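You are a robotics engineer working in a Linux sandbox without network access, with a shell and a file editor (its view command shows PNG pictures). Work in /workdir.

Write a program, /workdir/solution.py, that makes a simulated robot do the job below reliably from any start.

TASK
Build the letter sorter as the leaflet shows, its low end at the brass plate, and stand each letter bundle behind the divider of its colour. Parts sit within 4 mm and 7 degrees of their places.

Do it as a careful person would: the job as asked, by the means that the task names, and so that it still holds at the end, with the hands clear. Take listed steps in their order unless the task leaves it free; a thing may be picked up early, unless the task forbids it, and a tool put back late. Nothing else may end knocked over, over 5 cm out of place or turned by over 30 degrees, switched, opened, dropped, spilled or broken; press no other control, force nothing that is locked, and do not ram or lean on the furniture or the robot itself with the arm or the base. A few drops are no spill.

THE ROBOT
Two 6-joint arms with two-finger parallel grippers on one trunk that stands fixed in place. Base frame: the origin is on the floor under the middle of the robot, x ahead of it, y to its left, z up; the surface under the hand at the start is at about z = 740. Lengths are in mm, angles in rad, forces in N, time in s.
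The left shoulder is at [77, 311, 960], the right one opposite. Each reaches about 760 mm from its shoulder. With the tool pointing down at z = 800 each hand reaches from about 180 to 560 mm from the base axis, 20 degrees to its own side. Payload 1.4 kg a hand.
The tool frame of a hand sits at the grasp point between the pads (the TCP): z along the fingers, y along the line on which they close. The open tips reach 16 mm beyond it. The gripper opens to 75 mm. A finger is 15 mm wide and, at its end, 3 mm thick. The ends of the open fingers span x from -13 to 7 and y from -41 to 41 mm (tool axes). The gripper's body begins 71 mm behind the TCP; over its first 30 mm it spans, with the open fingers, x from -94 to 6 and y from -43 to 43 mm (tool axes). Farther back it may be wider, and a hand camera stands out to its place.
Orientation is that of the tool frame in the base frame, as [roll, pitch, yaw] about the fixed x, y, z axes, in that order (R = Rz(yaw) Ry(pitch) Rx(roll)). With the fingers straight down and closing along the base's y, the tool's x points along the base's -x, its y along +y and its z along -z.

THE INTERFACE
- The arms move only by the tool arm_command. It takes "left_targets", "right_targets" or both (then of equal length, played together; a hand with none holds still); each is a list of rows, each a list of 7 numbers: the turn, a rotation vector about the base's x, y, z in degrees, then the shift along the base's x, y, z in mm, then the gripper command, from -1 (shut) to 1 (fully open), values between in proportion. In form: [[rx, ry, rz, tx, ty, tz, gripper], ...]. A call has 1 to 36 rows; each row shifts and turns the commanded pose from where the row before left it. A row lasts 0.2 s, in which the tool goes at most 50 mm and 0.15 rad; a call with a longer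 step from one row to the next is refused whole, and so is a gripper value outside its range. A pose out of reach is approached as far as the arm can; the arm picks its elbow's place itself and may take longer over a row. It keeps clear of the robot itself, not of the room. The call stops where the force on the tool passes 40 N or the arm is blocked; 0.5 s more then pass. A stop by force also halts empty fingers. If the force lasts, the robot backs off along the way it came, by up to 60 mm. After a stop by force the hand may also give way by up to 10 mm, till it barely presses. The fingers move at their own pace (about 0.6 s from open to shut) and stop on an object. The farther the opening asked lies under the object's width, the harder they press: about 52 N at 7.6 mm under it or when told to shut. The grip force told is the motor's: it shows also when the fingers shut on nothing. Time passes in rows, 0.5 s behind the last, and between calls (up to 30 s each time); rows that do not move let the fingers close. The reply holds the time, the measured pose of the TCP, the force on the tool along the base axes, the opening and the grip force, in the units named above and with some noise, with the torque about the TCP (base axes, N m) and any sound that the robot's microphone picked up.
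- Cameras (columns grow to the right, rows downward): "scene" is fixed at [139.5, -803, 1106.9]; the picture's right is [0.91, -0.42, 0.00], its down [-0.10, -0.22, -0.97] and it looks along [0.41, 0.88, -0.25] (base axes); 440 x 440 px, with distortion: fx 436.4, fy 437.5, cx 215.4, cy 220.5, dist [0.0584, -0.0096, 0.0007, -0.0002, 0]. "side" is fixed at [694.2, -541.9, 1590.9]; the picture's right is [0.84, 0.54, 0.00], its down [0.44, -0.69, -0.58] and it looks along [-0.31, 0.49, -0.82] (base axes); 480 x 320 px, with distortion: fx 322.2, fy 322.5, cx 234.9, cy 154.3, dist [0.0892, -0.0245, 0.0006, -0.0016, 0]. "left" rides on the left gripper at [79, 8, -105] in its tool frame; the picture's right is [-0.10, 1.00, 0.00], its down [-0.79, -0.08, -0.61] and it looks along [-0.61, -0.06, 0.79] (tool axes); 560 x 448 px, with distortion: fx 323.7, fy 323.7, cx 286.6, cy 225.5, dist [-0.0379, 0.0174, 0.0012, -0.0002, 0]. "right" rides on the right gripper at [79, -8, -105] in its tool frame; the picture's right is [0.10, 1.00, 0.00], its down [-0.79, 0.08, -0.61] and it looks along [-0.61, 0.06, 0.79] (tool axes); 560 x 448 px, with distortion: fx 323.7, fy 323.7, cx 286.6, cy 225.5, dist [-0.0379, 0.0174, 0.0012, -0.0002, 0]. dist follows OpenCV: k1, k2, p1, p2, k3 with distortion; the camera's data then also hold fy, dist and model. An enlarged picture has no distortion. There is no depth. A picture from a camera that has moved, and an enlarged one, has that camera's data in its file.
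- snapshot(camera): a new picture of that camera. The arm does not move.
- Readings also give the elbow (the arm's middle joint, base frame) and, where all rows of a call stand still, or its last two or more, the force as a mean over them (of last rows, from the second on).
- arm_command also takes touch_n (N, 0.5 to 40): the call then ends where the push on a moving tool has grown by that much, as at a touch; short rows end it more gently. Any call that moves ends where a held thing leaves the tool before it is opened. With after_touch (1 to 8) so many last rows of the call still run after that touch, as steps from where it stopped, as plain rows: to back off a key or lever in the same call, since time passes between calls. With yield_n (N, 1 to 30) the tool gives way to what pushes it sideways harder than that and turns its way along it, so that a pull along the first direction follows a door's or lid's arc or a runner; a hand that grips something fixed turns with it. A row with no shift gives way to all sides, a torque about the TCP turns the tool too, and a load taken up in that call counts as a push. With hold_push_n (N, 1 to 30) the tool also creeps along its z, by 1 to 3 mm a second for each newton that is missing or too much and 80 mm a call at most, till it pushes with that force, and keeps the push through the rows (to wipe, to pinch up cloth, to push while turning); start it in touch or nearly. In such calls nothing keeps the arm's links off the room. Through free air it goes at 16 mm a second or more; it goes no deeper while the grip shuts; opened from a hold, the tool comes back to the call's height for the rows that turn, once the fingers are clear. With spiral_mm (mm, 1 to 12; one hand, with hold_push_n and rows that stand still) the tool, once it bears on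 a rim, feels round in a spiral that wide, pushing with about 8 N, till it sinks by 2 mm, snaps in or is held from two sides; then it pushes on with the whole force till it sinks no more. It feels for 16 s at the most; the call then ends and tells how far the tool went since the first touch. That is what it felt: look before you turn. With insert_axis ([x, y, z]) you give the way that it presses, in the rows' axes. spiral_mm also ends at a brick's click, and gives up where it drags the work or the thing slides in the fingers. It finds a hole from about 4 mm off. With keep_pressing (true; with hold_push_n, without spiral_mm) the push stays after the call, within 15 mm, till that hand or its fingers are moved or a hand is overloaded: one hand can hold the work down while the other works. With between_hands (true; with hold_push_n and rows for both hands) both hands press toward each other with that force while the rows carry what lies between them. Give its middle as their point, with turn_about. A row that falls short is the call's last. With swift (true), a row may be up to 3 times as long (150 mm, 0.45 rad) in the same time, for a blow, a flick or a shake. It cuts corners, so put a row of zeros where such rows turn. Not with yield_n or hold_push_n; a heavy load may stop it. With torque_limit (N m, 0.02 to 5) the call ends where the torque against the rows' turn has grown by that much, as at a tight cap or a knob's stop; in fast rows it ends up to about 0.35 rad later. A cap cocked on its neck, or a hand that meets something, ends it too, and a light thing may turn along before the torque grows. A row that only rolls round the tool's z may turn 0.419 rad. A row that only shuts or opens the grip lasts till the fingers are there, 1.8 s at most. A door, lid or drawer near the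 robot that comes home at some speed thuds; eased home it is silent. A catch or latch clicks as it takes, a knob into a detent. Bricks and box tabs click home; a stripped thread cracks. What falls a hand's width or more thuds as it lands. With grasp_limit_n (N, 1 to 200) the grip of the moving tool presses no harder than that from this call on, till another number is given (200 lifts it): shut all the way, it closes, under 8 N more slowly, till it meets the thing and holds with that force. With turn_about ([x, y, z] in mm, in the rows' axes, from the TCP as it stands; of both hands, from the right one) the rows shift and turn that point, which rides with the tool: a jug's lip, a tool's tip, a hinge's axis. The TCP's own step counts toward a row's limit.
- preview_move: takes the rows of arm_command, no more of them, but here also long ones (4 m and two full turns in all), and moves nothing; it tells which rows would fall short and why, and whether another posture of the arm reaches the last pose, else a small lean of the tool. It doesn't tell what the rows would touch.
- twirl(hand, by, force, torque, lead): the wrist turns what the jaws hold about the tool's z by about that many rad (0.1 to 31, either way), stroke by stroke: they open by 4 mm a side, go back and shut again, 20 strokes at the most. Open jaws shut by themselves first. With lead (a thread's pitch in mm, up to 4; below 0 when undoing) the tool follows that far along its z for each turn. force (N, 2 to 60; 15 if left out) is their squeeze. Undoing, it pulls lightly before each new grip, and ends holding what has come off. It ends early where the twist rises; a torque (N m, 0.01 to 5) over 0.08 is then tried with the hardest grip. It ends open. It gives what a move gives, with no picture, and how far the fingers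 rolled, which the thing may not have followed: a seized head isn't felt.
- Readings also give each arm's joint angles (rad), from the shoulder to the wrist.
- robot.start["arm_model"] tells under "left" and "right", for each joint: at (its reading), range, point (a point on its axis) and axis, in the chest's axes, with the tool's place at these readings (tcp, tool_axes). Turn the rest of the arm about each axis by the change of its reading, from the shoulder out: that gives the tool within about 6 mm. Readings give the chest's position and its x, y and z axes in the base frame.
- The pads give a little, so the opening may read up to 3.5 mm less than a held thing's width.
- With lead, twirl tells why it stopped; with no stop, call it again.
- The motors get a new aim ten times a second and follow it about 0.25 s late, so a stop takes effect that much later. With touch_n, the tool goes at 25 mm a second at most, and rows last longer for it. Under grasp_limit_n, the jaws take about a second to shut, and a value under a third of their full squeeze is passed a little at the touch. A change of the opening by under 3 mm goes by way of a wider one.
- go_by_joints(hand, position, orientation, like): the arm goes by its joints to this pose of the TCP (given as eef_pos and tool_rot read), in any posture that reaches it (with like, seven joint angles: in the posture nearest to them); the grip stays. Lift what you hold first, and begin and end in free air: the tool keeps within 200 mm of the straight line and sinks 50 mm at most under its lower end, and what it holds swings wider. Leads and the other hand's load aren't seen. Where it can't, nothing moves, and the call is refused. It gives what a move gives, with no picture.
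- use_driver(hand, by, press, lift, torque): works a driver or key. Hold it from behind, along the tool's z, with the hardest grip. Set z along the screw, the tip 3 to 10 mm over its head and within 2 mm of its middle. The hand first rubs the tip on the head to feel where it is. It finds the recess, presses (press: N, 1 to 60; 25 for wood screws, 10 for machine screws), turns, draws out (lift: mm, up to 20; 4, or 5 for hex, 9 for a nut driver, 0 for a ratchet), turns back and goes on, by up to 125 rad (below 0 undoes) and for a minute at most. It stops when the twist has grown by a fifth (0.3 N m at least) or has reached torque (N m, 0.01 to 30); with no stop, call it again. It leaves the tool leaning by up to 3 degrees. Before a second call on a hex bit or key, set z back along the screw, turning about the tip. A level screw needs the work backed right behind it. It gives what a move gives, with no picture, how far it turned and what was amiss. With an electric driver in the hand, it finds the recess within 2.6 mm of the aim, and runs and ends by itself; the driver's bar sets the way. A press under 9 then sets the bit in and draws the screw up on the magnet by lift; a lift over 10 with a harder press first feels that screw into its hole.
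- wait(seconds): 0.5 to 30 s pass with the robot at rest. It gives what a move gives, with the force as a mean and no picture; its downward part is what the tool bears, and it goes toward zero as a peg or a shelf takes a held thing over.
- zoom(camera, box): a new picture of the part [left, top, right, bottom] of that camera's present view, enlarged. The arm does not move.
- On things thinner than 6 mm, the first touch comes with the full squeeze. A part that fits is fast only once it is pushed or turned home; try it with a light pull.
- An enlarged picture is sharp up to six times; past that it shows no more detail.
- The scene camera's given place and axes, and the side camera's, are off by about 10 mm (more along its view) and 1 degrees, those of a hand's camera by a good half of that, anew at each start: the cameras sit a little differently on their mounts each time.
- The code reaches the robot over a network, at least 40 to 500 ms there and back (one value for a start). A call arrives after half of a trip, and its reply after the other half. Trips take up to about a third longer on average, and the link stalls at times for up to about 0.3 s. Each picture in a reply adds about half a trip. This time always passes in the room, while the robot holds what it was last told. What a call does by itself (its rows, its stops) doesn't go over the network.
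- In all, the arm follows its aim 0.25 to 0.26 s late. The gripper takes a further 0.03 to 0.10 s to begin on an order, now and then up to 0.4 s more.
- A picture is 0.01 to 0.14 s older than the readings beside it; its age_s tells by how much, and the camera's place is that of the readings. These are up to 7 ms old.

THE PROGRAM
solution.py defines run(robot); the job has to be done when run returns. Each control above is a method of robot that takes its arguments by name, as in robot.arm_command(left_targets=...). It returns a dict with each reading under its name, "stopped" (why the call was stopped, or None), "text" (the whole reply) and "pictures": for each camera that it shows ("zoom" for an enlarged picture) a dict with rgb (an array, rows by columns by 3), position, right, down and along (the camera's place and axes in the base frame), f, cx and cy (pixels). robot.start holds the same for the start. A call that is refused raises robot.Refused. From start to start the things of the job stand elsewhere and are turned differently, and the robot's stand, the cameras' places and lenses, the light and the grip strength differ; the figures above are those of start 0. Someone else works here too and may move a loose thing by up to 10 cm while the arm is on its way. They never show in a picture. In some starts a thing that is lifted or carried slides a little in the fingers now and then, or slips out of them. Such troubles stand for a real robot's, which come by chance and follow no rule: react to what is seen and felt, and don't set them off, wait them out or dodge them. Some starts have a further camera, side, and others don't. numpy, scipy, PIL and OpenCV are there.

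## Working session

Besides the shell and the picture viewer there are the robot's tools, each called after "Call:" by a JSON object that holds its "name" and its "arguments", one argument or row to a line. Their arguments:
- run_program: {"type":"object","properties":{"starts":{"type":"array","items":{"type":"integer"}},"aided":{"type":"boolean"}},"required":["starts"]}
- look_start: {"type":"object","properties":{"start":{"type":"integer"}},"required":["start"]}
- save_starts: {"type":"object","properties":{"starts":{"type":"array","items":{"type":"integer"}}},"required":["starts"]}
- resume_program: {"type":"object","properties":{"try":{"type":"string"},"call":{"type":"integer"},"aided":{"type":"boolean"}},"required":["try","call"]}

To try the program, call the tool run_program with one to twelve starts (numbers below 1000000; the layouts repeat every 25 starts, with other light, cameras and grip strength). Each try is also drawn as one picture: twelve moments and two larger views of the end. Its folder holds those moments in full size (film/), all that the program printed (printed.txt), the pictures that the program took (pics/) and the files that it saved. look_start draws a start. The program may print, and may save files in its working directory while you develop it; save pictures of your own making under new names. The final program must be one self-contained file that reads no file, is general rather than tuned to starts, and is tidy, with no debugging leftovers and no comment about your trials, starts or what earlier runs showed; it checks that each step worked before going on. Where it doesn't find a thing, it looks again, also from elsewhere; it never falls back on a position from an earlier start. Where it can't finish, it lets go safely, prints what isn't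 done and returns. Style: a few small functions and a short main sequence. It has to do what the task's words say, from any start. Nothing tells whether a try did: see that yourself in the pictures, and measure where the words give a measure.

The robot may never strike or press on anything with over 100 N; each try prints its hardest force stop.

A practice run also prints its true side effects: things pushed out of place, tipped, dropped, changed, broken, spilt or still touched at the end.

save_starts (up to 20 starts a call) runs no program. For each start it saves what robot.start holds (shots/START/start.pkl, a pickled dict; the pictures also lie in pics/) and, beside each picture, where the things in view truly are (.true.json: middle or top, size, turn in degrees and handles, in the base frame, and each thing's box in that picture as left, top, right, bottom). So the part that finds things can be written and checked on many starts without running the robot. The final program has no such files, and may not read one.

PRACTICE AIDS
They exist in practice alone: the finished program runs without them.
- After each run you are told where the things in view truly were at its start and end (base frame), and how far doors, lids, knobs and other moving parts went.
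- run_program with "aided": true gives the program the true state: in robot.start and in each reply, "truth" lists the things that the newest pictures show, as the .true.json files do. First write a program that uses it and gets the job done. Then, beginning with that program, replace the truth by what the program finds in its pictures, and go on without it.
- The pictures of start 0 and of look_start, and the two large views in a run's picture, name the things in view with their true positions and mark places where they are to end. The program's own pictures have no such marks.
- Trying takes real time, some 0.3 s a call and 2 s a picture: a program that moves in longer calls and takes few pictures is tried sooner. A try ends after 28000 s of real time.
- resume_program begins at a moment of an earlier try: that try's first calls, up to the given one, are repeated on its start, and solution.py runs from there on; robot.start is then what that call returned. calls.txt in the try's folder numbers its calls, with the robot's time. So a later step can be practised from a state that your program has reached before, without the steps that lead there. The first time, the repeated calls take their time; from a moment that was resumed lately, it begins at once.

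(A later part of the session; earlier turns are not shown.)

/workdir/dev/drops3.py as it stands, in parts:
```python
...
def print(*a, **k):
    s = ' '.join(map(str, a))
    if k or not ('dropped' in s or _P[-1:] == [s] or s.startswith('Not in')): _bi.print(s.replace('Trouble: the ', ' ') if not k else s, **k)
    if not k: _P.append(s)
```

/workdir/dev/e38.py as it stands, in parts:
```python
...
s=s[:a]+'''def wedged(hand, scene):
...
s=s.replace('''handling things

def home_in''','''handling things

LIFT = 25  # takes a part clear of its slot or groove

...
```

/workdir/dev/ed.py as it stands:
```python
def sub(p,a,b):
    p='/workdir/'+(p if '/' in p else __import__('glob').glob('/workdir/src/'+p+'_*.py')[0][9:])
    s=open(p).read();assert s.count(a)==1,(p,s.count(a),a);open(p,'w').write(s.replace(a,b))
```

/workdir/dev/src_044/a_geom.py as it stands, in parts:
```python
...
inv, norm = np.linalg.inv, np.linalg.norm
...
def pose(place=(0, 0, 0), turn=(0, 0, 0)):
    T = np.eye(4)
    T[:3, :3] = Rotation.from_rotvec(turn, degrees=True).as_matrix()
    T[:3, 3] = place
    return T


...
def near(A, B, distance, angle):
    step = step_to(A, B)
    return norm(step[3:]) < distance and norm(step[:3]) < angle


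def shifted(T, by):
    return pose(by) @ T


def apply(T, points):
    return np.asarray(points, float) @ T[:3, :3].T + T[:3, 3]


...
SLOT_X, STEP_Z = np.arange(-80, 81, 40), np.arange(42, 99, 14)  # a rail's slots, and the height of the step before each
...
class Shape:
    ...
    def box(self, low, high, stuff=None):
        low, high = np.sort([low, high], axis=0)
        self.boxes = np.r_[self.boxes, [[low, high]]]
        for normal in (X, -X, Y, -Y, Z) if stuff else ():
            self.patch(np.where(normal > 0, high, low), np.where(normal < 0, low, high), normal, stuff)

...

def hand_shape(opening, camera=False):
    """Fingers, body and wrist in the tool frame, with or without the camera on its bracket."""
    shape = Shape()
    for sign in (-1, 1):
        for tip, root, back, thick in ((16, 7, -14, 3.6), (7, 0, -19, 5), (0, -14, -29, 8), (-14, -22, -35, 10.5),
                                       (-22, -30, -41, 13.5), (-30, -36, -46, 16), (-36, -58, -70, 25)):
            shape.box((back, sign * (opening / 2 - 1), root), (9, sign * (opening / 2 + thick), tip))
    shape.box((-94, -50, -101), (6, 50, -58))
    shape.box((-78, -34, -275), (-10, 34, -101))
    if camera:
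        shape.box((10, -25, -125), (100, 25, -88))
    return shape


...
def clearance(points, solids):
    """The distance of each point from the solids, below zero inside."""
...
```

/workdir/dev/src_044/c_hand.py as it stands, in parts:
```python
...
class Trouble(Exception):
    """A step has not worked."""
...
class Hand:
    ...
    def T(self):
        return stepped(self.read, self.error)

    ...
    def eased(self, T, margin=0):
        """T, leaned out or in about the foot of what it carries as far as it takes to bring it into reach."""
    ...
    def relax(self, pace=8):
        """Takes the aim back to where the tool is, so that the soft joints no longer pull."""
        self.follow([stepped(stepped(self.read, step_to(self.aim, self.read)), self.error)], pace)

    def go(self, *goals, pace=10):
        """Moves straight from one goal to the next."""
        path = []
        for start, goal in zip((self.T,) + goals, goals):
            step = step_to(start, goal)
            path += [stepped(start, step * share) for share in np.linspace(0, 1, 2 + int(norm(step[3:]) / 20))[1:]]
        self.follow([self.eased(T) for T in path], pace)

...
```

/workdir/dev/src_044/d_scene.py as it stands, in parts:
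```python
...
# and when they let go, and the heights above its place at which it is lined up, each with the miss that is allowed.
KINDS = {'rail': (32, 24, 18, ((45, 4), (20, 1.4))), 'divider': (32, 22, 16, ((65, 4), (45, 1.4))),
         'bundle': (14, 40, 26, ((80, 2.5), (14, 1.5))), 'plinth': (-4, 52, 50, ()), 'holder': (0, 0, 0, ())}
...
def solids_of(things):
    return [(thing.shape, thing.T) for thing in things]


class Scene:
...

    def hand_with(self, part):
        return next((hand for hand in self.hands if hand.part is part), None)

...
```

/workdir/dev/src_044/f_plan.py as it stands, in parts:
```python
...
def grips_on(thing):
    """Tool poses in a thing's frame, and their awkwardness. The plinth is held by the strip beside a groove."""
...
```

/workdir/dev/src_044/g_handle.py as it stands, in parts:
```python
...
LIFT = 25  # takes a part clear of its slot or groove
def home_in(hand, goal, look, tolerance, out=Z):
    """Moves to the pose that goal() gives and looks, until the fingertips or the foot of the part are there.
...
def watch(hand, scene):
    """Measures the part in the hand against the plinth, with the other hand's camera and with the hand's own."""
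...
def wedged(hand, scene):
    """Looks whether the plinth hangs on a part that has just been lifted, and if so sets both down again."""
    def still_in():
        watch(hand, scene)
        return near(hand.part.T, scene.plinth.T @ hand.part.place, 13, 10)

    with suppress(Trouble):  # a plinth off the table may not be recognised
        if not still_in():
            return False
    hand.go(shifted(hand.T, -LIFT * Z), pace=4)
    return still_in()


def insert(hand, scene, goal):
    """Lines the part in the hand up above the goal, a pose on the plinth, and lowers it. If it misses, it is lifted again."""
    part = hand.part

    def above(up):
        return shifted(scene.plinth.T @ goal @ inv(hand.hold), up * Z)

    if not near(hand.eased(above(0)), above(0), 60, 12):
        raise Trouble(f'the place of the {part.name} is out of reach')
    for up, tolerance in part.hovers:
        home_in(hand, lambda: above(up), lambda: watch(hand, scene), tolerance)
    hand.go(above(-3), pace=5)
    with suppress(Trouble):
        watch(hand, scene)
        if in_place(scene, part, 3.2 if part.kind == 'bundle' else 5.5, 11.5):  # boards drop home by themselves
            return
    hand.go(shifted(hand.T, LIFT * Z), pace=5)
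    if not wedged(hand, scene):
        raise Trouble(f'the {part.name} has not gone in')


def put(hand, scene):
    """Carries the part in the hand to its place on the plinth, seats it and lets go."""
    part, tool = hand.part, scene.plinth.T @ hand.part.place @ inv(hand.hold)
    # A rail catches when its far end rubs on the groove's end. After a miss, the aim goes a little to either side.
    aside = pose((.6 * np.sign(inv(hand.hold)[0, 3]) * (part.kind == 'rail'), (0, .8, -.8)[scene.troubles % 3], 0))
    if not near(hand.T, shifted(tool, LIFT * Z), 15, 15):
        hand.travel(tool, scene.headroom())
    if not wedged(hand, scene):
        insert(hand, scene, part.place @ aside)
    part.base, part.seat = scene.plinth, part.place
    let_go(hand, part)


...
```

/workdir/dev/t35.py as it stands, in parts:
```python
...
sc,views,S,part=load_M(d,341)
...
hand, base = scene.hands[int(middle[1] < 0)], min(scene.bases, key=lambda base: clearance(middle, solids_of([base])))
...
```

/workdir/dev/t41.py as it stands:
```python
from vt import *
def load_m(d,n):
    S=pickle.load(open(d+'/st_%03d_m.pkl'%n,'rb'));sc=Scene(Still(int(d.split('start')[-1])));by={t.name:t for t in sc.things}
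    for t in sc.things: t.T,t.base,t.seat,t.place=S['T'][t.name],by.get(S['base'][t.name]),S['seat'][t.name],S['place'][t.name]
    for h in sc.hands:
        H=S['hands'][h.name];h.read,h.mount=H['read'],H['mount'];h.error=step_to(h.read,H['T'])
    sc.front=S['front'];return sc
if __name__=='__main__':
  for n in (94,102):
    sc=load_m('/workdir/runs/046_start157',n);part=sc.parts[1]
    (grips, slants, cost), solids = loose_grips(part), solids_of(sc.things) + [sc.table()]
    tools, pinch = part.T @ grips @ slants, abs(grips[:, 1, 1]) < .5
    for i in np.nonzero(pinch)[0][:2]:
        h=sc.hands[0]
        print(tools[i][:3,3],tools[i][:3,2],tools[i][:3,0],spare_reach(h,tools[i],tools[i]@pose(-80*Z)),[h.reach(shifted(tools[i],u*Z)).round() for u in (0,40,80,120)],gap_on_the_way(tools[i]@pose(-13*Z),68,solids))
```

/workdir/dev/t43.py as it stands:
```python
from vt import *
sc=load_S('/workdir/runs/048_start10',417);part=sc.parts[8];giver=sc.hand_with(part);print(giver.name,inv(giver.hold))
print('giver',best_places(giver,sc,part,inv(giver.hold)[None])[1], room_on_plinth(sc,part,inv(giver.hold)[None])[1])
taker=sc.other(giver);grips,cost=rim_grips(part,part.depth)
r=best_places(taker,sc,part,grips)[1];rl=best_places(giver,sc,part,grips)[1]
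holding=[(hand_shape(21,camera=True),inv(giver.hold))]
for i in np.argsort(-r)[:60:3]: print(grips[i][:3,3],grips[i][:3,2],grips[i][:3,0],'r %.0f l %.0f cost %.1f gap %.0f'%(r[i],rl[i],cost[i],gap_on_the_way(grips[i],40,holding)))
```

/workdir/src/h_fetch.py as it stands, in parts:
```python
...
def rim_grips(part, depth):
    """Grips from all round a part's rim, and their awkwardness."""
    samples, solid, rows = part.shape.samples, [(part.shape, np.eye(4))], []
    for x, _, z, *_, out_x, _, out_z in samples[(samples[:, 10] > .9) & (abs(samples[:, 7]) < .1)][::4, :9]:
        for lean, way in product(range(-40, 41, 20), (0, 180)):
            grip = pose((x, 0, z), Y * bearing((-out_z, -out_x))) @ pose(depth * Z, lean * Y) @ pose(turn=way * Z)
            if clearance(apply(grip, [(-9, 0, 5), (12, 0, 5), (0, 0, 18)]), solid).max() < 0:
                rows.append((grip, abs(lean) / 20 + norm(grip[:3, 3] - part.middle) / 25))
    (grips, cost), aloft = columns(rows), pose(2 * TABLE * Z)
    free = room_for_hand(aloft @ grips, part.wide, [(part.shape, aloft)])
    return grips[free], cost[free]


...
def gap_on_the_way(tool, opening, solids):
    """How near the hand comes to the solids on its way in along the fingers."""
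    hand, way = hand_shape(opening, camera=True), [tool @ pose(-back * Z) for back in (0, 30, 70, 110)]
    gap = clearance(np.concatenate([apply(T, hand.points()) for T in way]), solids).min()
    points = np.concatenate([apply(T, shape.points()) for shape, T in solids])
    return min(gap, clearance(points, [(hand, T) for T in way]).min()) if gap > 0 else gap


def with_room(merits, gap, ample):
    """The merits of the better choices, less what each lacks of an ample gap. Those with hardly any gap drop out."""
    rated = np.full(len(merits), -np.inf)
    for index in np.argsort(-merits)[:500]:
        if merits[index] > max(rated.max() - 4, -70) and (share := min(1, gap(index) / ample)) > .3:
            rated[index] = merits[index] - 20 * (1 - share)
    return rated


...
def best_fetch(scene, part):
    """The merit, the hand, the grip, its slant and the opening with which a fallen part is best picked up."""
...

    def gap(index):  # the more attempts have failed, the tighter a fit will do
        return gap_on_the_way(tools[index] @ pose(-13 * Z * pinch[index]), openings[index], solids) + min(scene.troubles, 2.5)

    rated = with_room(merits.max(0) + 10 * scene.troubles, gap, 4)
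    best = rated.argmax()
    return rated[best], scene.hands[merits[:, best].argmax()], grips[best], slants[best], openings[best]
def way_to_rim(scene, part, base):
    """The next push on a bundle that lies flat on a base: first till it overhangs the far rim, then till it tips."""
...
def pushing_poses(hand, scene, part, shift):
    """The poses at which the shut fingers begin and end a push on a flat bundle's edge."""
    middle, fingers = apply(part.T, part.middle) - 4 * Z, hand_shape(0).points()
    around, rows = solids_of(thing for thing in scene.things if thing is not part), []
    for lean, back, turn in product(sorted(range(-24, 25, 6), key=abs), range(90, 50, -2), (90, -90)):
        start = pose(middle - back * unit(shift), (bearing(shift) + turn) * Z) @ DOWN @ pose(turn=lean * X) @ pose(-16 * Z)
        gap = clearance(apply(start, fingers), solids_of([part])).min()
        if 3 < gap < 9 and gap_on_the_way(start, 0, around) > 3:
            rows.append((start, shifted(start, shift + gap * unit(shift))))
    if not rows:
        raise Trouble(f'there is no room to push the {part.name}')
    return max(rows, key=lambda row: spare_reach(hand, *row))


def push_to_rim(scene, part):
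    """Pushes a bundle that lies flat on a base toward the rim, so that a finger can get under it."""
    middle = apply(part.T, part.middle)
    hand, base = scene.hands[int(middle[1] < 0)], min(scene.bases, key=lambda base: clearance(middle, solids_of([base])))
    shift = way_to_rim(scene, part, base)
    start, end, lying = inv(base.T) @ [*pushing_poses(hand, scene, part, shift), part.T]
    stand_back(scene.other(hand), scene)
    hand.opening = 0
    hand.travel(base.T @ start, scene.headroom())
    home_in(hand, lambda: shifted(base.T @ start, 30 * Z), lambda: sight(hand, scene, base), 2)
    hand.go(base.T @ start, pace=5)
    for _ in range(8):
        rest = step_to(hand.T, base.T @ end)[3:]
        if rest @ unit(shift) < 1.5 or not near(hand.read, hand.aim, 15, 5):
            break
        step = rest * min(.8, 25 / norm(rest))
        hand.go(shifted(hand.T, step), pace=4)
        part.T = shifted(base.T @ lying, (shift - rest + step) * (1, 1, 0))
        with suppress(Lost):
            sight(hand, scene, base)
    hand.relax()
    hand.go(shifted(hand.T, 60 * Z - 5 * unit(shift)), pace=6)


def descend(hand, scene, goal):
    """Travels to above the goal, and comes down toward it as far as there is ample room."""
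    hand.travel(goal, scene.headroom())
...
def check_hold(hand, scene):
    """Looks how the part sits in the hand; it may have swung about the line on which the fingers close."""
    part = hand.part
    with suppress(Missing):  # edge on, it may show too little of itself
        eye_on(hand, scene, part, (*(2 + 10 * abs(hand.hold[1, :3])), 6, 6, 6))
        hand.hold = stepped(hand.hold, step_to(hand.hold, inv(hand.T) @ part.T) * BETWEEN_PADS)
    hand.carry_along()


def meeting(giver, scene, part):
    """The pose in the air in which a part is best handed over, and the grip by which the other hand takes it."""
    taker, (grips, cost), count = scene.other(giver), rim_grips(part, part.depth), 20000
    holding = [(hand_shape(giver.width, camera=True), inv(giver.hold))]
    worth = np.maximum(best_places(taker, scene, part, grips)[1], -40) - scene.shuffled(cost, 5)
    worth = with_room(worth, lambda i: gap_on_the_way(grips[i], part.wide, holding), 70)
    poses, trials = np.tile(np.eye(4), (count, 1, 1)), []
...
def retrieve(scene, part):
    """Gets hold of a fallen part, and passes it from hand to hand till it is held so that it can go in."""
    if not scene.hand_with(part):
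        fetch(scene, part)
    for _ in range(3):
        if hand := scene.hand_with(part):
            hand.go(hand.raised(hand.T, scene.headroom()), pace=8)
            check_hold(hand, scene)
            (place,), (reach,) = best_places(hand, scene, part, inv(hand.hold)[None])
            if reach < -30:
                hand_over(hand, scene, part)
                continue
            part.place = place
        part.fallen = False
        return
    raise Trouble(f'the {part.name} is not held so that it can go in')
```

```bash
cd /workdir/dev; cat > e42.py <<'E'
from ed import sub
# guided insertion
sub('d',"'divider': (32, 22, 16, ((65, 4), (45, 1.4))),","'divider': (32, 22, 16, ((65, 4), (45, 1.8), (20, 1.4))),")
sub('g','''    def still_in():
        watch(hand, scene)
        return near(hand.part.T, scene.plinth.T @ hand.part.place, 13, 10)

    with suppress(Trouble):  # a plinth off the table may not be recognised
        if not still_in():
            return False
    hand.go(shifted(hand.T, -LIFT * Z), pace=4)
    return still_in()
''','''    def within(distance):
        watch(hand, scene)
        return near(hand.part.T, scene.plinth.T @ hand.part.place, distance, 15)

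    with suppress(Trouble):  # a plinth off the table may not be recognised
        if not within(18):
            return False
    hand.go(shifted(hand.T, -LIFT * Z), pace=4)
    return within(35)
''')
sub('g','''    part = hand.part

    def above(up):
        return shifted(scene.plinth.T @ goal @ inv(hand.hold), up * Z)

    if not near(hand.eased(above(0)), above(0), 60, 12):
        raise Trouble(f'the place of the {part.name} is out of reach')
    for up, tolerance in part.hovers:
        home_in(hand, lambda: above(up), lambda: watch(hand, scene), tolerance)
    hand.go(above(-3), pace=5)
''','''    part = hand.part
    # A divider with a higher step behind its slot comes down clear of that step, and then slides in along it.
    guided = part.kind == 'divider' and part.place[1, 3] < SLOT_X[-1]

    def above(up, behind=0):
        return scene.plinth.T @ pose((0, behind * guided, up)) @ goal @ inv(hand.hold)

    if not near(hand.eased(above(0)), above(0), 60, 12):
        raise Trouble(f'the place of the {part.name} is out of reach')
    for up, tolerance in part.hovers:
        home_in(hand, lambda: above(up, -1.5), lambda: watch(hand, scene), tolerance)
    hand.go(*[above(up, 2)] * bool(guided), above(-3, 1), pace=5)
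''')
sub('g','''    hand.go(shifted(hand.T, LIFT * Z), pace=5)
    if not wedged(hand, scene):
        raise Trouble(f'the {part.name} has not gone in')
''','''    hand.relax()
    caught = max(0, apply(inv(scene.plinth.T @ goal) @ part.T, part.corners[::2])[:, 2].max())
    hand.go(above(caught), above(caught + LIFT), pace=5)  # level first, or it binds and takes along what it stands in
    if not wedged(hand, scene):
        raise Trouble(f'the {part.name} has not gone in')
''')
sub('g',"if not near(hand.T, shifted(tool, LIFT * Z), 15, 15):","if not near(hand.T, shifted(tool, LIFT * Z), 30, 15):")
# wrist margin
sub('a','''        shape.box((10, -25, -125), (100, 25, -88))
''','''        shape.box((10, -25, -125), (100, 25, -88))
        shape.box((-103, -59, -275), (15, 59, -150))
''')
sub('a','''def hand_shape(opening, camera=False):
    """Fingers, body and wrist in the tool frame, with or without the camera on its bracket."""''','''def hand_shape(opening, bulky=False):
    """Fingers, body and wrist in the tool frame; if bulky, with the camera on its bracket and some room round the wrist."""''')
sub('a',"    if camera:\n","    if bulky:\n")
import re
for f in ('f_plan','h_fetch'):
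    p='/workdir/src/%s.py'%f;s=open(p).read();open(p,'w').write(s.replace('camera=True','bulky=True'))
# leniency, and nothing else between the fingers
sub('d','''    def hand_with(self, part):''','''    def leeway(self):
        """By how much (mm) a gap may be tighter than it should be, since the attempts with ample room have failed."""
        return min(self.troubles, 2.5)

    def hand_with(self, part):''')
sub('h','''    def gap(index):  # the more attempts have failed, the tighter a fit will do
        return gap_on_the_way(tools[index] @ pose(-13 * Z * pinch[index]), openings[index], solids) + min(scene.troubles, 2.5)
''','''    def gap(index):
        if not alone_between_fingers(scene, part, tools[index], openings[index]):
            return 0
        return gap_on_the_way(tools[index] @ pose(-13 * Z * pinch[index]), openings[index], solids) + scene.leeway()
''')
sub('h','''def with_room(merits''','''def alone_between_fingers(scene, part, tool, opening):
    """Whether the fingers would close on no other part."""
    space = apply(tool, np.mgrid[-20:10:7, -opening / 2:opening / 2:3, -14:17:5].reshape(3, -1).T)
    return clearance(space, solids_of(other for other in scene.parts if other is not part)).min() > 2


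def with_room(merits''')
sub('h',"if 3 < gap < 9 and gap_on_the_way(start, 0, around) > 3:","if gap < 9 and min(gap, gap_on_the_way(start, 0, around) if gap > 0 else 0) + scene.leeway() > 3:")
# regular grips for the hand-over
sub('h','''    samples, solid, rows = part.shape.samples, [(part.shape, np.eye(4))], []
''','''    samples, solid = part.shape.samples, [(part.shape, np.eye(4))]
    rows = list(zip(*grips_on(part))) if depth == part.depth else []
''')
sub('h',"            if reach < -30:","            if reach < -30 - 30 * scene.leeway():")
E
python3 e42.py; grep -n "camera=" ../src/*; python3 t43.py | head -12; cat > t44.py <<'E'
from t41 import *
for d,n,i in (('7',62,0),('14',198,3),('15',182,3),('17',513,7),('10',361,8),('8',None,9)):
    d='/workdir/runs/048_start'+d
    if n is None: n=int(sorted(glob.glob(d+'/st_*_m.pkl'))[-1].split('_')[-2])
    for tr in (1,2,3,6):
        sc=load_m(d,n);sc.troubles=tr;p=sc.parts[i];t0=time.time();r=best_fetch(sc,p);T=p.T@r[2]@r[3]
        o='%.0f %s %s z %s slant %.1f'%(r[0],r[1].name,r[2][:3,3].round(),T[:3,2],r[3][1,2])
        if r[0]==-np.inf:
            try: o='push %s'%pushing_poses(sc.hands[1],sc,p,way_to_rim(sc,p,sc.holders[1]))[0][:3,2:].T.ravel()
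            except Trouble as e: o=e
        print(d[-2:],p.name,tr,o,'%.1fs'%(time.time()-t0))
sc=load_m('/workdir/runs/046_start157',94);sc.troubles=1;print(best_fetch(sc,sc.parts[1])[0])
E
python3 t44.py
```

```text
../src/c_hand.py:158:        picture = self.robot.zoom(camera=self.name, box=box.ravel().tolist())['pictures']['zoom']
left [[-0.94 -0.   -0.34 57.25]
 [ 0.    1.    0.    0.  ]
 [ 0.34 -0.   -0.94 77.2 ]
 [ 0.    0.    0.    1.  ]]
giver [-200.] [[False]
 [False]]
t7 first rail 1 the first rail lies where it cannot be gripped 0.8s
t7 first rail 2 the first rail lies where it cannot be gripped 0.8s
t7 first rail 3 the first rail lies where it cannot be gripped 0.8s
t7 first rail 6 the first rail lies where it cannot be gripped 0.8s
14 blue divider 1 -52 left [-78.   0.  44.] z [ 0.11 -0.82 -0.55] slant 0.0 1.5s
14 blue divider 2 16 left [78.  0. 37.] z [ 0.17  0.69 -0.7 ] slant -0.4 1.4s
14 blue divider 3 28 left [78.  0. 37.] z [ 0.17  0.69 -0.7 ] slant -0.4 1.4s
14 blue divider 6 58 left [78.  0. 37.] z [ 0.17  0.69 -0.7 ] slant -0.4 1.4s
15 blue divider 1 -0 left [-78.   0.  29.] z [-0.19 -0.69 -0.69] slant 0.4 1.5s
15 blue divider 2 14 left [-78.   0.  29.] z [-0.19 -0.69 -0.69] slant 0.4 1.5s
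15 blue divider 3 24 left [-78.   0.  29.] z [-0.19 -0.69 -0.69] slant 0.4 1.5s
15 blue divider 6 51 left [-78.   0.  29.] z [-0.19 -0.69 -0.69] slant 0.4 1.5s
17 red bundle 1 the red bundle lies where it cannot be gripped 3.0s
17 red bundle 2 the red bundle lies where it cannot be gripped 3.0s
17 red bundle 3 6 left [-68.   0.  39.] z [ 0.03 -0.87 -0.49] slant -0.4 2.9s
17 red bundle 6 29 left [-68.   0.  39.] z [ 0.03 -0.87 -0.49] slant -0.4 2.9s
10 blue bundle 1 8 right [68.  0. 55.] z [ 0.18  0.69 -0.7 ] slant 0.4 2.5s
10 blue bundle 2 22 right [68.  0. 55.] z [ 0.18  0.69 -0.7 ] slant 0.4 2.6s
10 blue bundle 3 31 right [68.  0. 55.] z [ 0.18  0.69 -0.7 ] slant 0.4 2.4s
10 blue bundle 6 56 right [68.  0. 55.] z [ 0.18  0.69 -0.7 ] slant 0.4 2.4s
t8 green bundle 1 push [  -0.39   -0.1    -0.91  407.5  -278.6   787.68] 4.3s
t8 green bundle 2 push [  -0.39   -0.1    -0.91  405.57 -279.12  787.68] 4.5s
t8 green bundle 3 push [  -0.3    -0.08   -0.95  407.92 -278.49  788.28] 4.6s
t8 green bundle 6 push [  -0.3    -0.08   -0.95  407.92 -278.49  788.28] 4.6s
16.613238954047937Traceback (most recent call last):
  File "/workdir/dev/t43.py", line 6, in <module>
    holding=[(hand_shape(21,camera=True),inv(giver.hold))]
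              ~~~~~~~~~~^^^^^^^^^^^^^^^^
TypeError: hand_shape() got an unexpected keyword argument 'camera'
```

```bash
cd /workdir; ls; ls dev; ls dev/src; ls runs | tail -30; cat dev/build.sh
```

```text
__pycache__
dev
pics
runs
shots
solution.py
src
start0
a.png
b.png
build.sh
cols.npy
common.py
dbg.py
drops.py
drops2.py
drops3.py
dummy.py
e1.py
e2.py
e3.py
e30.py
e31.py
e32.py
e33.py
e34.py
e35.py
e36.py
e37.py
e38.py
e39.py
e4.py
e40.py
e41.py
e42.py
e5.py
ed.py
fake.py
fin.py
kin_test.py
lg.sh
lib0.py
m_scene0.png
m_scene1.png
m_side0.png
m_side1.png
mkres.py
mont.py
moved.py
ov.py
p1.txt
p2.txt
p_0.txt
p_12.txt
p_18.txt
p_6.txt
quick.py
r1.py
r2.py
r3.py
r4.py
r5.py
r6.py
r7.py
r8.py
rect.py
res.py
s_drop.py
s_pinch.py
s_pinch.txt
s_topple.txt
s_x.py
s_y.py
s_z.py
solution_025.py
solution_044.py
src_013
src_020
src_025
src_029
src_042
src_043
src_044
src_mid
store.pkl
study.py
t1.py
t10.py
t11.py
t12.py
t13.py
t14.py
t15.py
t16.py
t17.py
t18.py
t19.py
t2.py
t20.py
t21.py
t22.py
t3.py
t30.py
t31.py
t32.py
t33.py
t34.py
t35.py
t36.py
t37.py
t38.py
t39.py
t4.py
t40.py
t41.py
t42.py
t43.py
t44.py
t5.py
t6.py
t7.py
t8.py
t9.py
truth.txt
vt.py
werr.py
043_start173
043_start177
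043_start198
044_start149
044_start150
044_start151
044_start153
044_start154
044_start155
044_start156
044_start157
044_start158
044_start159
044_start160
044_start202
045_start157
046_start157
047_start157
048_start1
048_start10
048_start13
048_start14
048_start15
048_start16
048_start17
048_start3
048_start5
048_start7
048_start8
048_start9
#!/bin/bash
# usage: build.sh extra files...
cd /workdir
cat src/[a-z]_*.py > solution.py
for f in "$@"; do echo >> solution.py; echo >> solution.py; cat dev/$f.py >> solution.py; done
python3 -m py_compile solution.py && wc -l solution.pyls: cannot access 'dev/src': No such file or directory
```

```bash
cd /workdir; wc -l src/*; cat dev/e42.py; cat dev/t42.py; cat dev/dbg.py
```

```text
  248 src/a_geom.py
  198 src/b_vision.py
  168 src/c_hand.py
  105 src/d_scene.py
  220 src/e_see.py
  158 src/f_plan.py
  222 src/g_handle.py
  338 src/h_fetch.py
  114 src/i_job.py
 1771 total
from ed import sub
# guided insertion
sub('d',"'divider': (32, 22, 16, ((65, 4), (45, 1.4))),","'divider': (32, 22, 16, ((65, 4), (45, 1.8), (20, 1.4))),")
sub('g','''    def still_in():
        watch(hand, scene)
        return near(hand.part.T, scene.plinth.T @ hand.part.place, 13, 10)

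    with suppress(Trouble):  # a plinth off the table may not be recognised
        if not still_in():
            return False
    hand.go(shifted(hand.T, -LIFT * Z), pace=4)
    return still_in()
''','''    def within(distance):
        watch(hand, scene)
        return near(hand.part.T, scene.plinth.T @ hand.part.place, distance, 15)

    with suppress(Trouble):  # a plinth off the table may not be recognised
        if not within(18):
            return False
    hand.go(shifted(hand.T, -LIFT * Z), pace=4)
    return within(35)
''')
sub('g','''    part = hand.part

    def above(up):
        return shifted(scene.plinth.T @ goal @ inv(hand.hold), up * Z)

    if not near(hand.eased(above(0)), above(0), 60, 12):
        raise Trouble(f'the place of the {part.name} is out of reach')
    for up, tolerance in part.hovers:
        home_in(hand, lambda: above(up), lambda: watch(hand, scene), tolerance)
    hand.go(above(-3), pace=5)
''','''    part = hand.part
    # A divider with a higher step behind its slot comes down clear of that step, and then slides in along it.
    guided = part.kind == 'divider' and part.place[1, 3] < SLOT_X[-1]

    def above(up, behind=0):
        return scene.plinth.T @ pose((0, behind * guided, up)) @ goal @ inv(hand.hold)

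    if not near(hand.eased(above(0)), above(0), 60, 12):
        raise Trouble(f'the place of the {part.name} is out of reach')
    for up, tolerance in part.hovers:
        home_in(hand, lambda: above(up, -1.5), lambda: watch(hand, scene), tolerance)
    hand.go(*[above(up, 2)] * bool(guided), above(-3, 1), pace=5)
''')
sub('g','''    hand.go(shifted(hand.T, LIFT * Z), pace=5)
    if not wedged(hand, scene):
        raise Trouble(f'the {part.name} has not gone in')
''','''    hand.relax()
    caught = max(0, apply(inv(scene.plinth.T @ goal) @ part.T, part.corners[::2])[:, 2].max())
    hand.go(above(caught), above(caught + LIFT), pace=5)  # level first, or it binds and takes along what it stands in
    if not wedged(hand, scene):
        raise Trouble(f'the {part.name} has not gone in')
''')
sub('g',"if not near(hand.T, shifted(tool, LIFT * Z), 15, 15):","if not near(hand.T, shifted(tool, LIFT * Z), 30, 15):")
# wrist margin
sub('a','''        shape.box((10, -25, -125), (100, 25, -88))
''','''        shape.box((10, -25, -125), (100, 25, -88))
        shape.box((-103, -59, -275), (15, 59, -150))
''')
sub('a','''def hand_shape(opening, camera=False):
    """Fingers, body and wrist in the tool frame, with or without the camera on its bracket."""''','''def hand_shape(opening, bulky=False):
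    """Fingers, body and wrist in the tool frame; if bulky, with the camera on its bracket and some room round the wrist."""''')
sub('a',"    if camera:\n","    if bulky:\n")
import re
for f in ('f_plan','h_fetch'):
    p='/workdir/src/%s.py'%f;s=open(p).read();open(p,'w').write(s.replace('camera=True','bulky=True'))
# leniency, and nothing else between the fingers
sub('d','''    def hand_with(self, part):''','''    def leeway(self):
        """By how much (mm) a gap may be tighter than it should be, since the attempts with ample room have failed."""
        return min(self.troubles, 2.5)

    def hand_with(self, part):''')
sub('h','''    def gap(index):  # the more attempts have failed, the tighter a fit will do
        return gap_on_the_way(tools[index] @ pose(-13 * Z * pinch[index]), openings[index], solids) + min(scene.troubles, 2.5)
''','''    def gap(index):
        if not alone_between_fingers(scene, part, tools[index], openings[index]):
            return 0
        return gap_on_the_way(tools[index] @ pose(-13 * Z * pinch[index]), openings[index], solids) + scene.leeway()
''')
sub('h','''def with_room(merits''','''def alone_between_fingers(scene, part, tool, opening):
    """Whether the fingers would close on no other part."""
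    space = apply(tool, np.mgrid[-20:10:7, -opening / 2:opening / 2:3, -14:17:5].reshape(3, -1).T)
    return clearance(space, solids_of(other for other in scene.parts if other is not part)).min() > 2


def with_room(merits''')
sub('h',"if 3 < gap < 9 and gap_on_the_way(start, 0, around) > 3:","if gap < 9 and min(gap, gap_on_the_way(start, 0, around) if gap > 0 else 0) + scene.leeway() > 3:")
# regular grips for the hand-over
sub('h','''    samples, solid, rows = part.shape.samples, [(part.shape, np.eye(4))], []
''','''    samples, solid = part.shape.samples, [(part.shape, np.eye(4))]
    rows = list(zip(*grips_on(part))) if depth == part.depth else []
''')
sub('h',"            if reach < -30:","            if reach < -30 - 30 * scene.leeway():")
import glob,re,sys,numpy as np
np.set_printoptions(precision=1,suppress=True,linewidth=200)
from collections import Counter
tot=Counter();bad=[];good={}
def vec(l,k):
    m=re.search(k+r' \[([^\]]*)\]',l);return np.array(m[1].split(),float) if m else None
for f in sorted(glob.glob('/workdir/runs/0[2-9]*/log.txt')):
    if int(f.split('/')[-2][:3])<int(sys.argv[1]): continue
    name=None;prev=None;F=None
    for l in open(f):
        m=re.search(r'\d +put (.*)',l)
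        if m: name=m[1];prev=None
        elif ' follow ' in l and '!!' not in l: F=vec(l,' F')
        elif name and re.search(r'\d +watch',l):
            o=vec(l,'off');e=vec(l,'err');k=name.split()[-1];lim={'rail':14,'divider':34,'bundle':9}[k]
            if prev is not None and o[5]<lim<=prev[0][5] and prev[0][5]<lim+18:
                key=name if k=='divider' else k;tot[key]+=1
                if abs(o[1])>3.5 or o[5]>5: bad.append((k,f.split('/')[-2].replace('start',''),l.split()[0],name[:6],prev[0][2:5],prev[1][:2] if prev[1] is not None else '',o,F[2]))
                good.setdefault(k,[]).append(np.r_[prev[0],prev[1] if prev[1] is not None else [np.nan]*3])
                name=None
            prev=(o,e)
print(tot)
for b in sorted(bad,key=lambda b:b[0]+b[3]): print(*b[1:])
for k,v in good.items(): print(k,np.nanmean(v,0).round(2),np.nanstd(v,0).round(2))
# ---- development only
import time as _t, pickle as _pk, traceback as _tb
np.set_printoptions(precision=1, suppress=True, linewidth=200, legacy='1.25')
def heading(T): return bearing(T[:, 0])
_log = open('log.txt', 'w')
_S = SimpleNamespace(n=0, t=0, truth={}, scene=None, depth=0, ov=0, last=None, shares=[])
def L(*a): print('%3d %4.0f' % (_S.n, _S.t), ' ' * _S.depth, ' '.join(' '.join(map(str, a)).split()).replace('[ ', '[').replace(' ]', ']').replace('-0. ', '0 ').replace('. ', ' ').replace('.]', ']'), file=_log, flush=True)
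class Spy:
    def __init__(s, r):
        s.r = r; s.start = r.start; s.Refused = r.Refused; s.keep(r.start)
    def keep(s, rep):
        tr = rep.get('truth')
        if tr:
            tr = tr['things'] if isinstance(tr, dict) and 'things' in tr else tr
            _S.truth = tr
    def __getattr__(s, k):
        f = getattr(s.r, k)
        def g(**kw):
            rep = f(**kw); _S.n += 1; _S.t = rep.get('t', _S.t); s.keep(rep); _S.last = rep
            if rep.get('stopped') and 'left the tool' in rep['stopped']: print('DROP', _S.n, [(h.part.name, h.T[:3, 3].round()) for h in _S.scene.hands if h.part], rep['stopped'][:18])
            if rep.get('stopped'): L('STOPPED', rep['stopped'], rep['text'][:200].replace('\n', ' | '))
            if k == 'arm_command':
                for line in rep['text'].split('\n'):
                    if 'out of reach' in line: L('TEXT', line[:300], [np.round(v, 2).tolist() for kk, v in rep.items() if 'joint angles' in kk])
                for line in rep['text'].split('\n'):
                    if 'sound' in line.lower() or 'heard' in line.lower(): L('SOUND', line[:200])
            return rep
        return g
def overlay(view, things, solids, k=2):
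    im = cv2.resize(np.clip(view.rgb[..., ::-1], 0, 255).astype(np.uint8), None, fx=k, fy=k, interpolation=cv2.INTER_CUBIC)
    for t in things:
        s = visible_edges(view, t.shape, t.T, [(o.shape, o.T) for o in solids])
        if not len(s): continue
        off, st, g, w = edge_candidates(view, s, 4)
        ok = ((abs(off) < 1.3) & (st > .15)).any(1)
        for u, o in zip((view.project(s[:, :3]) + .5) * k - .5, ok): cv2.circle(im, tuple(np.round(u * 4).astype(int)), 4, (0, 255, 0) if o else (255, 0, 255), -1, 8, 2)
    return im
def true_T(thing):
    name = {'plinth': 'sorter plinth', 'first rail': 'stepped rail', 'second rail': 'stepped rail'}.get(thing.name, thing.name.replace(' bundle', ' letter bundle'))
    c = [t for t in _S.truth if t['name'] == name]
    if not c: return None
    t = min(c, key=lambda t: norm(np.array(t['centre']) - apply(thing.T, Z * t['size'][2] / 2)))
    return t
def rel_err(part):
    "estimate minus truth of the part's middle, in the plinth's frame"
    pl = _S.scene.plinth; a, b = true_T(part), true_T(pl)
    if not a or not b: return ''
    P = on_table(*b['centre'][:2], b['yaw'])
    tr = apply(inv(P), a['centre']); es = apply(inv(pl.T) @ part.T, Z * a['size'][2] / 2)
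    return 'err %s yaw %.1f tilt %s' % (es - tr, (heading(inv(pl.T) @ part.T) - a['yaw'] + b['yaw'] + 90) % 180 - 90, a['tilt'])
def base_err(base):
    a = true_T(base)
    if not a: return ''
    return 'err %s %.1f' % (base.T[:2, 3] - a['centre'][:2], (heading(base.T) - a['yaw'] + 180) % 360 - 180)
def wrap(name, before=None, after=None, owner=None):
    f = getattr(owner, name) if owner else globals()[name]
    def g(*a, **k):
        if before: L(name, before(*a, **k))
        _S.depth += bool(before)
        try: r = f(*a, **k)
        except Trouble as e:
            L('!!', name, e); raise
        finally: _S.depth -= bool(before)
        if after:
            o = after(r, *a, **k)
            if o is not None: L(name, o)
        return r
    setattr(owner, name, g) if owner else globals().__setitem__(name, g)
_fits = []
def _fit_after(r, views, things, solids, beliefs, radii):
    _fits.append((r, views, things, solids)); del _fits[:-6]
def _save(tag, views, things, solids):
    for i, v in enumerate(views):
        cv2.imwrite('ov_%03d_%s%d.jpg' % (_S.n, tag, i), overlay(v, things, solids, 1.5), [1, 88])
def _dump(tag, **k):
    sc = _S.scene
    _pk.dump(dict(T={t.name: t.T for t in sc.things}, base={t.name: t.base and t.base.name for t in sc.things}, seat={t.name: t.seat for t in sc.things}, truth=_S.truth,
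                  place={t.name: t.place for t in sc.things}, fallen={t.name: t.fallen for t in sc.things}, dragged={t.name: t.dragged for t in sc.things}, front=sc.front, arranged=sc.arranged,
                  hands={h.name: dict(opening=h.opening, given_mount=h.given_mount, lens={k: v for k, v in h.lens.items() if k != 'rgb'}, T=h.T, read=h.read, mount=h.mount, balance=h.balance, width=h.width, hold=h.hold, part=h.part and h.part.name) for h in sc.hands}, **k),
             open('st_%03d_%s.pkl' % (_S.n, tag), 'wb'))
def _sight_after(v, hand, scene, base, *a, **k):
    if v is None: return '%s %s None' % (hand.name, base.name)
    _save('s', [v], scene.group(base), scene.things + [scene.other(hand)]); _dump('s', view=v.T)
    return '%s %s %.2f (%s) e %s %s' % (hand.name[0], base.name[:6], _S.share, ' '.join('%d' % (10 * t.share) for t in scene.group(base)), hand.error, base_err(base))
def _watch_after(res, hand, scene, *a, **k):
    r, views, things, solids = _fits[-1]; part = hand.part or things[-1]
    _save('w', views, things, solids); _dump('w', views=[v.T for v in views])
    off = own_step(scene.plinth.T @ part.place, part.T)
    f = _S.last.get(hand.name + '_ft_force')
    return '%.2f %.2f off %s hold %s %s' % (part.share, r, off, own_step(_S.hold0, hand.hold), rel_err(part))
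def _take_after(r, hand, scene, thing, grip, *a, **k):
    _S.hold0 = inv(grip)
    return 'width %.1f off %s' % (hand.width, own_step(thing.T @ grip, hand.T))
def _follow_after(r, hand, poses, *a, **k):
    return '%s %d -> %s lag %s F %s' % (hand.name[0], len(poses), hand.T[:3, 3], step_to(hand.read, hand.aim), np.array(_S.last[hand.name + '_ft_force']).round())
wrap('fit', after=_fit_after)
wrap('lock', after=lambda r, *a, **k: (setattr(_S, 'share', r), _S.shares.append(r))[0])
wrap('calibrate', after=lambda r, h: '%s %s %s' % (h.name, r, own_step(h.given_mount, h.mount)))
wrap('search', after=lambda r, h, v, sc, b, *a: (_save('f', [v], sc.group(b), sc.things), '%s %s %s %s %s' % (b.name, r, b.T[:2, 3], round(heading(b.T)), base_err(b)) + ' shares ' + ' '.join('%.2f' % x for x in _S.shares[-6:]))[1])
_sight0 = sight
def sight(hand, scene, base, *a, **k):
    try: return _sight0(hand, scene, base, *a, **k)
    except Lost:
        v = _fits[-1][1][0]; _save('x', [v], scene.group(base), scene.things); _dump('x', view=hand.T @ hand.mount); L('lost %.2f' % _S.share, base_err(base)); raise
wrap('sight', after=_sight_after)
wrap('watch', after=_watch_after)
wrap('table_front', after=lambda r, *a: r)
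wrap('face_brass_plate', before=lambda sc: '', after=lambda r, sc: base_err(sc.plinth))
wrap('take', before=lambda h, sc, t, g, *a, **k: '%s %s x %d lean %d' % (h.name, t.name, g[0, 3], np.degrees(np.arcsin(-g[2, 0]))), after=_take_after)
wrap('slide', before=lambda sc, b, s: '%s %s' % (b.name, s), after=lambda r, sc, b, s: 'dragged %s' % b.dragged)
wrap('square_up', after=lambda r, sc: '%s %s %s' % (sc.hands[0].error, sc.hands[1].error, base_err(sc.plinth)))
wrap('plinth_slide', after=lambda r, sc: str(r))
def persist(task, scene, *a, _p=persist):
    try: return _p(task, scene, *a)
    except Trouble: raise
    except Exception: L(_tb.format_exc()); raise
wrap('recover', before=lambda *a: '')
def _gd(g): return 'at %s z %s y %s' % (g[:3, 3], (10 * g[:3, 2]).round(), (10 * g[:3, 1]).round())
def _abs_err(part):
    t = true_T(part)
    return 'mid %s y %s z %s' % (apply(part.T, part.corners.mean(0)), 10 * part.T[:3, 1], 10 * part.T[:3, 2]) + (' true %s tilt %s' % (t['centre'], t['tilt']) if t else '')
wrap('make_out', before=lambda v, sc, p: (_dump('M', views=[x.T for x in v], part=p.name), _pk.dump([(x.rgb.astype(np.float16), x.f, x.centre, x.T, x.riders and (x.riders[0][0].boxes, x.riders[0][1])) for x in v], open('views_%03d.pkl' % _S.n, 'wb')), len(v))[2], after=lambda r, v, sc, p: (_save('m', v, [p], sc.things), _dump('m', views=[x.T for x in v]), '%s %s' % (p.base and p.base.name, _abs_err(p)))[2])
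wrap('best_fetch', after=lambda r, sc, p: '%.0f %s %s slant %.1f open %s world %s %s' % (r[0], r[1].name, _gd(r[2]), r[3][1, 2], r[4], _gd(p.T @ r[2] @ r[3]), r[1].posture(p.T @ r[2] @ r[3])[1].round()))
wrap('meeting', after=lambda r, g, sc, p: '%s giver %s taker %s' % (_gd(r[1]), g.posture(r[0] @ inv(g.hold))[1].round(), sc.other(g).posture(r[0] @ r[1])[1].round()))
wrap('check_hold', after=lambda r, h, sc: '%s' % own_step(_S.hold0, h.hold))
for _n in ('locate', 'hand_over', 'take_loose', 'retrieve', 'push_to_rim', 'put_back', 'lay_down', 'misplaced'): wrap(_n, before=lambda *a: '')
_eye0 = eye_on
def eye_on(hand, scene, thing, *a):
    T = thing.T
    try: _eye0(hand, scene, thing, *a)
    finally:
        if not thing.base and thing not in scene.bases:
            v = _fits[-1][1][0]; _save('e', [v], [thing], scene.things + [scene.other(hand)]); _dump('e', view=v.T)
            L('eye_on %s %.2f moved %s %s' % (hand.name[0], thing.share, own_step(T, thing.T), _abs_err(thing)))
wrap('put', before=lambda h, *a: h.part.name)
wrap('let_go', before=lambda h, *a: '')
wrap('build', before=lambda sc, p: p.name)
wrap('follow', after=_follow_after, owner=Hand)
wrap('grip', after=lambda r, h, o: '%s %s -> %.1f' % (h.name[0], o, r), owner=Hand)
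wrap('__init__', after=lambda r, sc, *a: setattr(_S, 'scene', sc), owner=Scene)
_run = run
def run(robot):
    t0 = _t.process_time()
    try: _run(Spy(robot))
    except Exception: print(_tb.format_exc()[-60:]); L(_tb.format_exc())
    print('calls', _S.n, 't', _S.t, 'cpu %d' % (_t.process_time() - t0))
```

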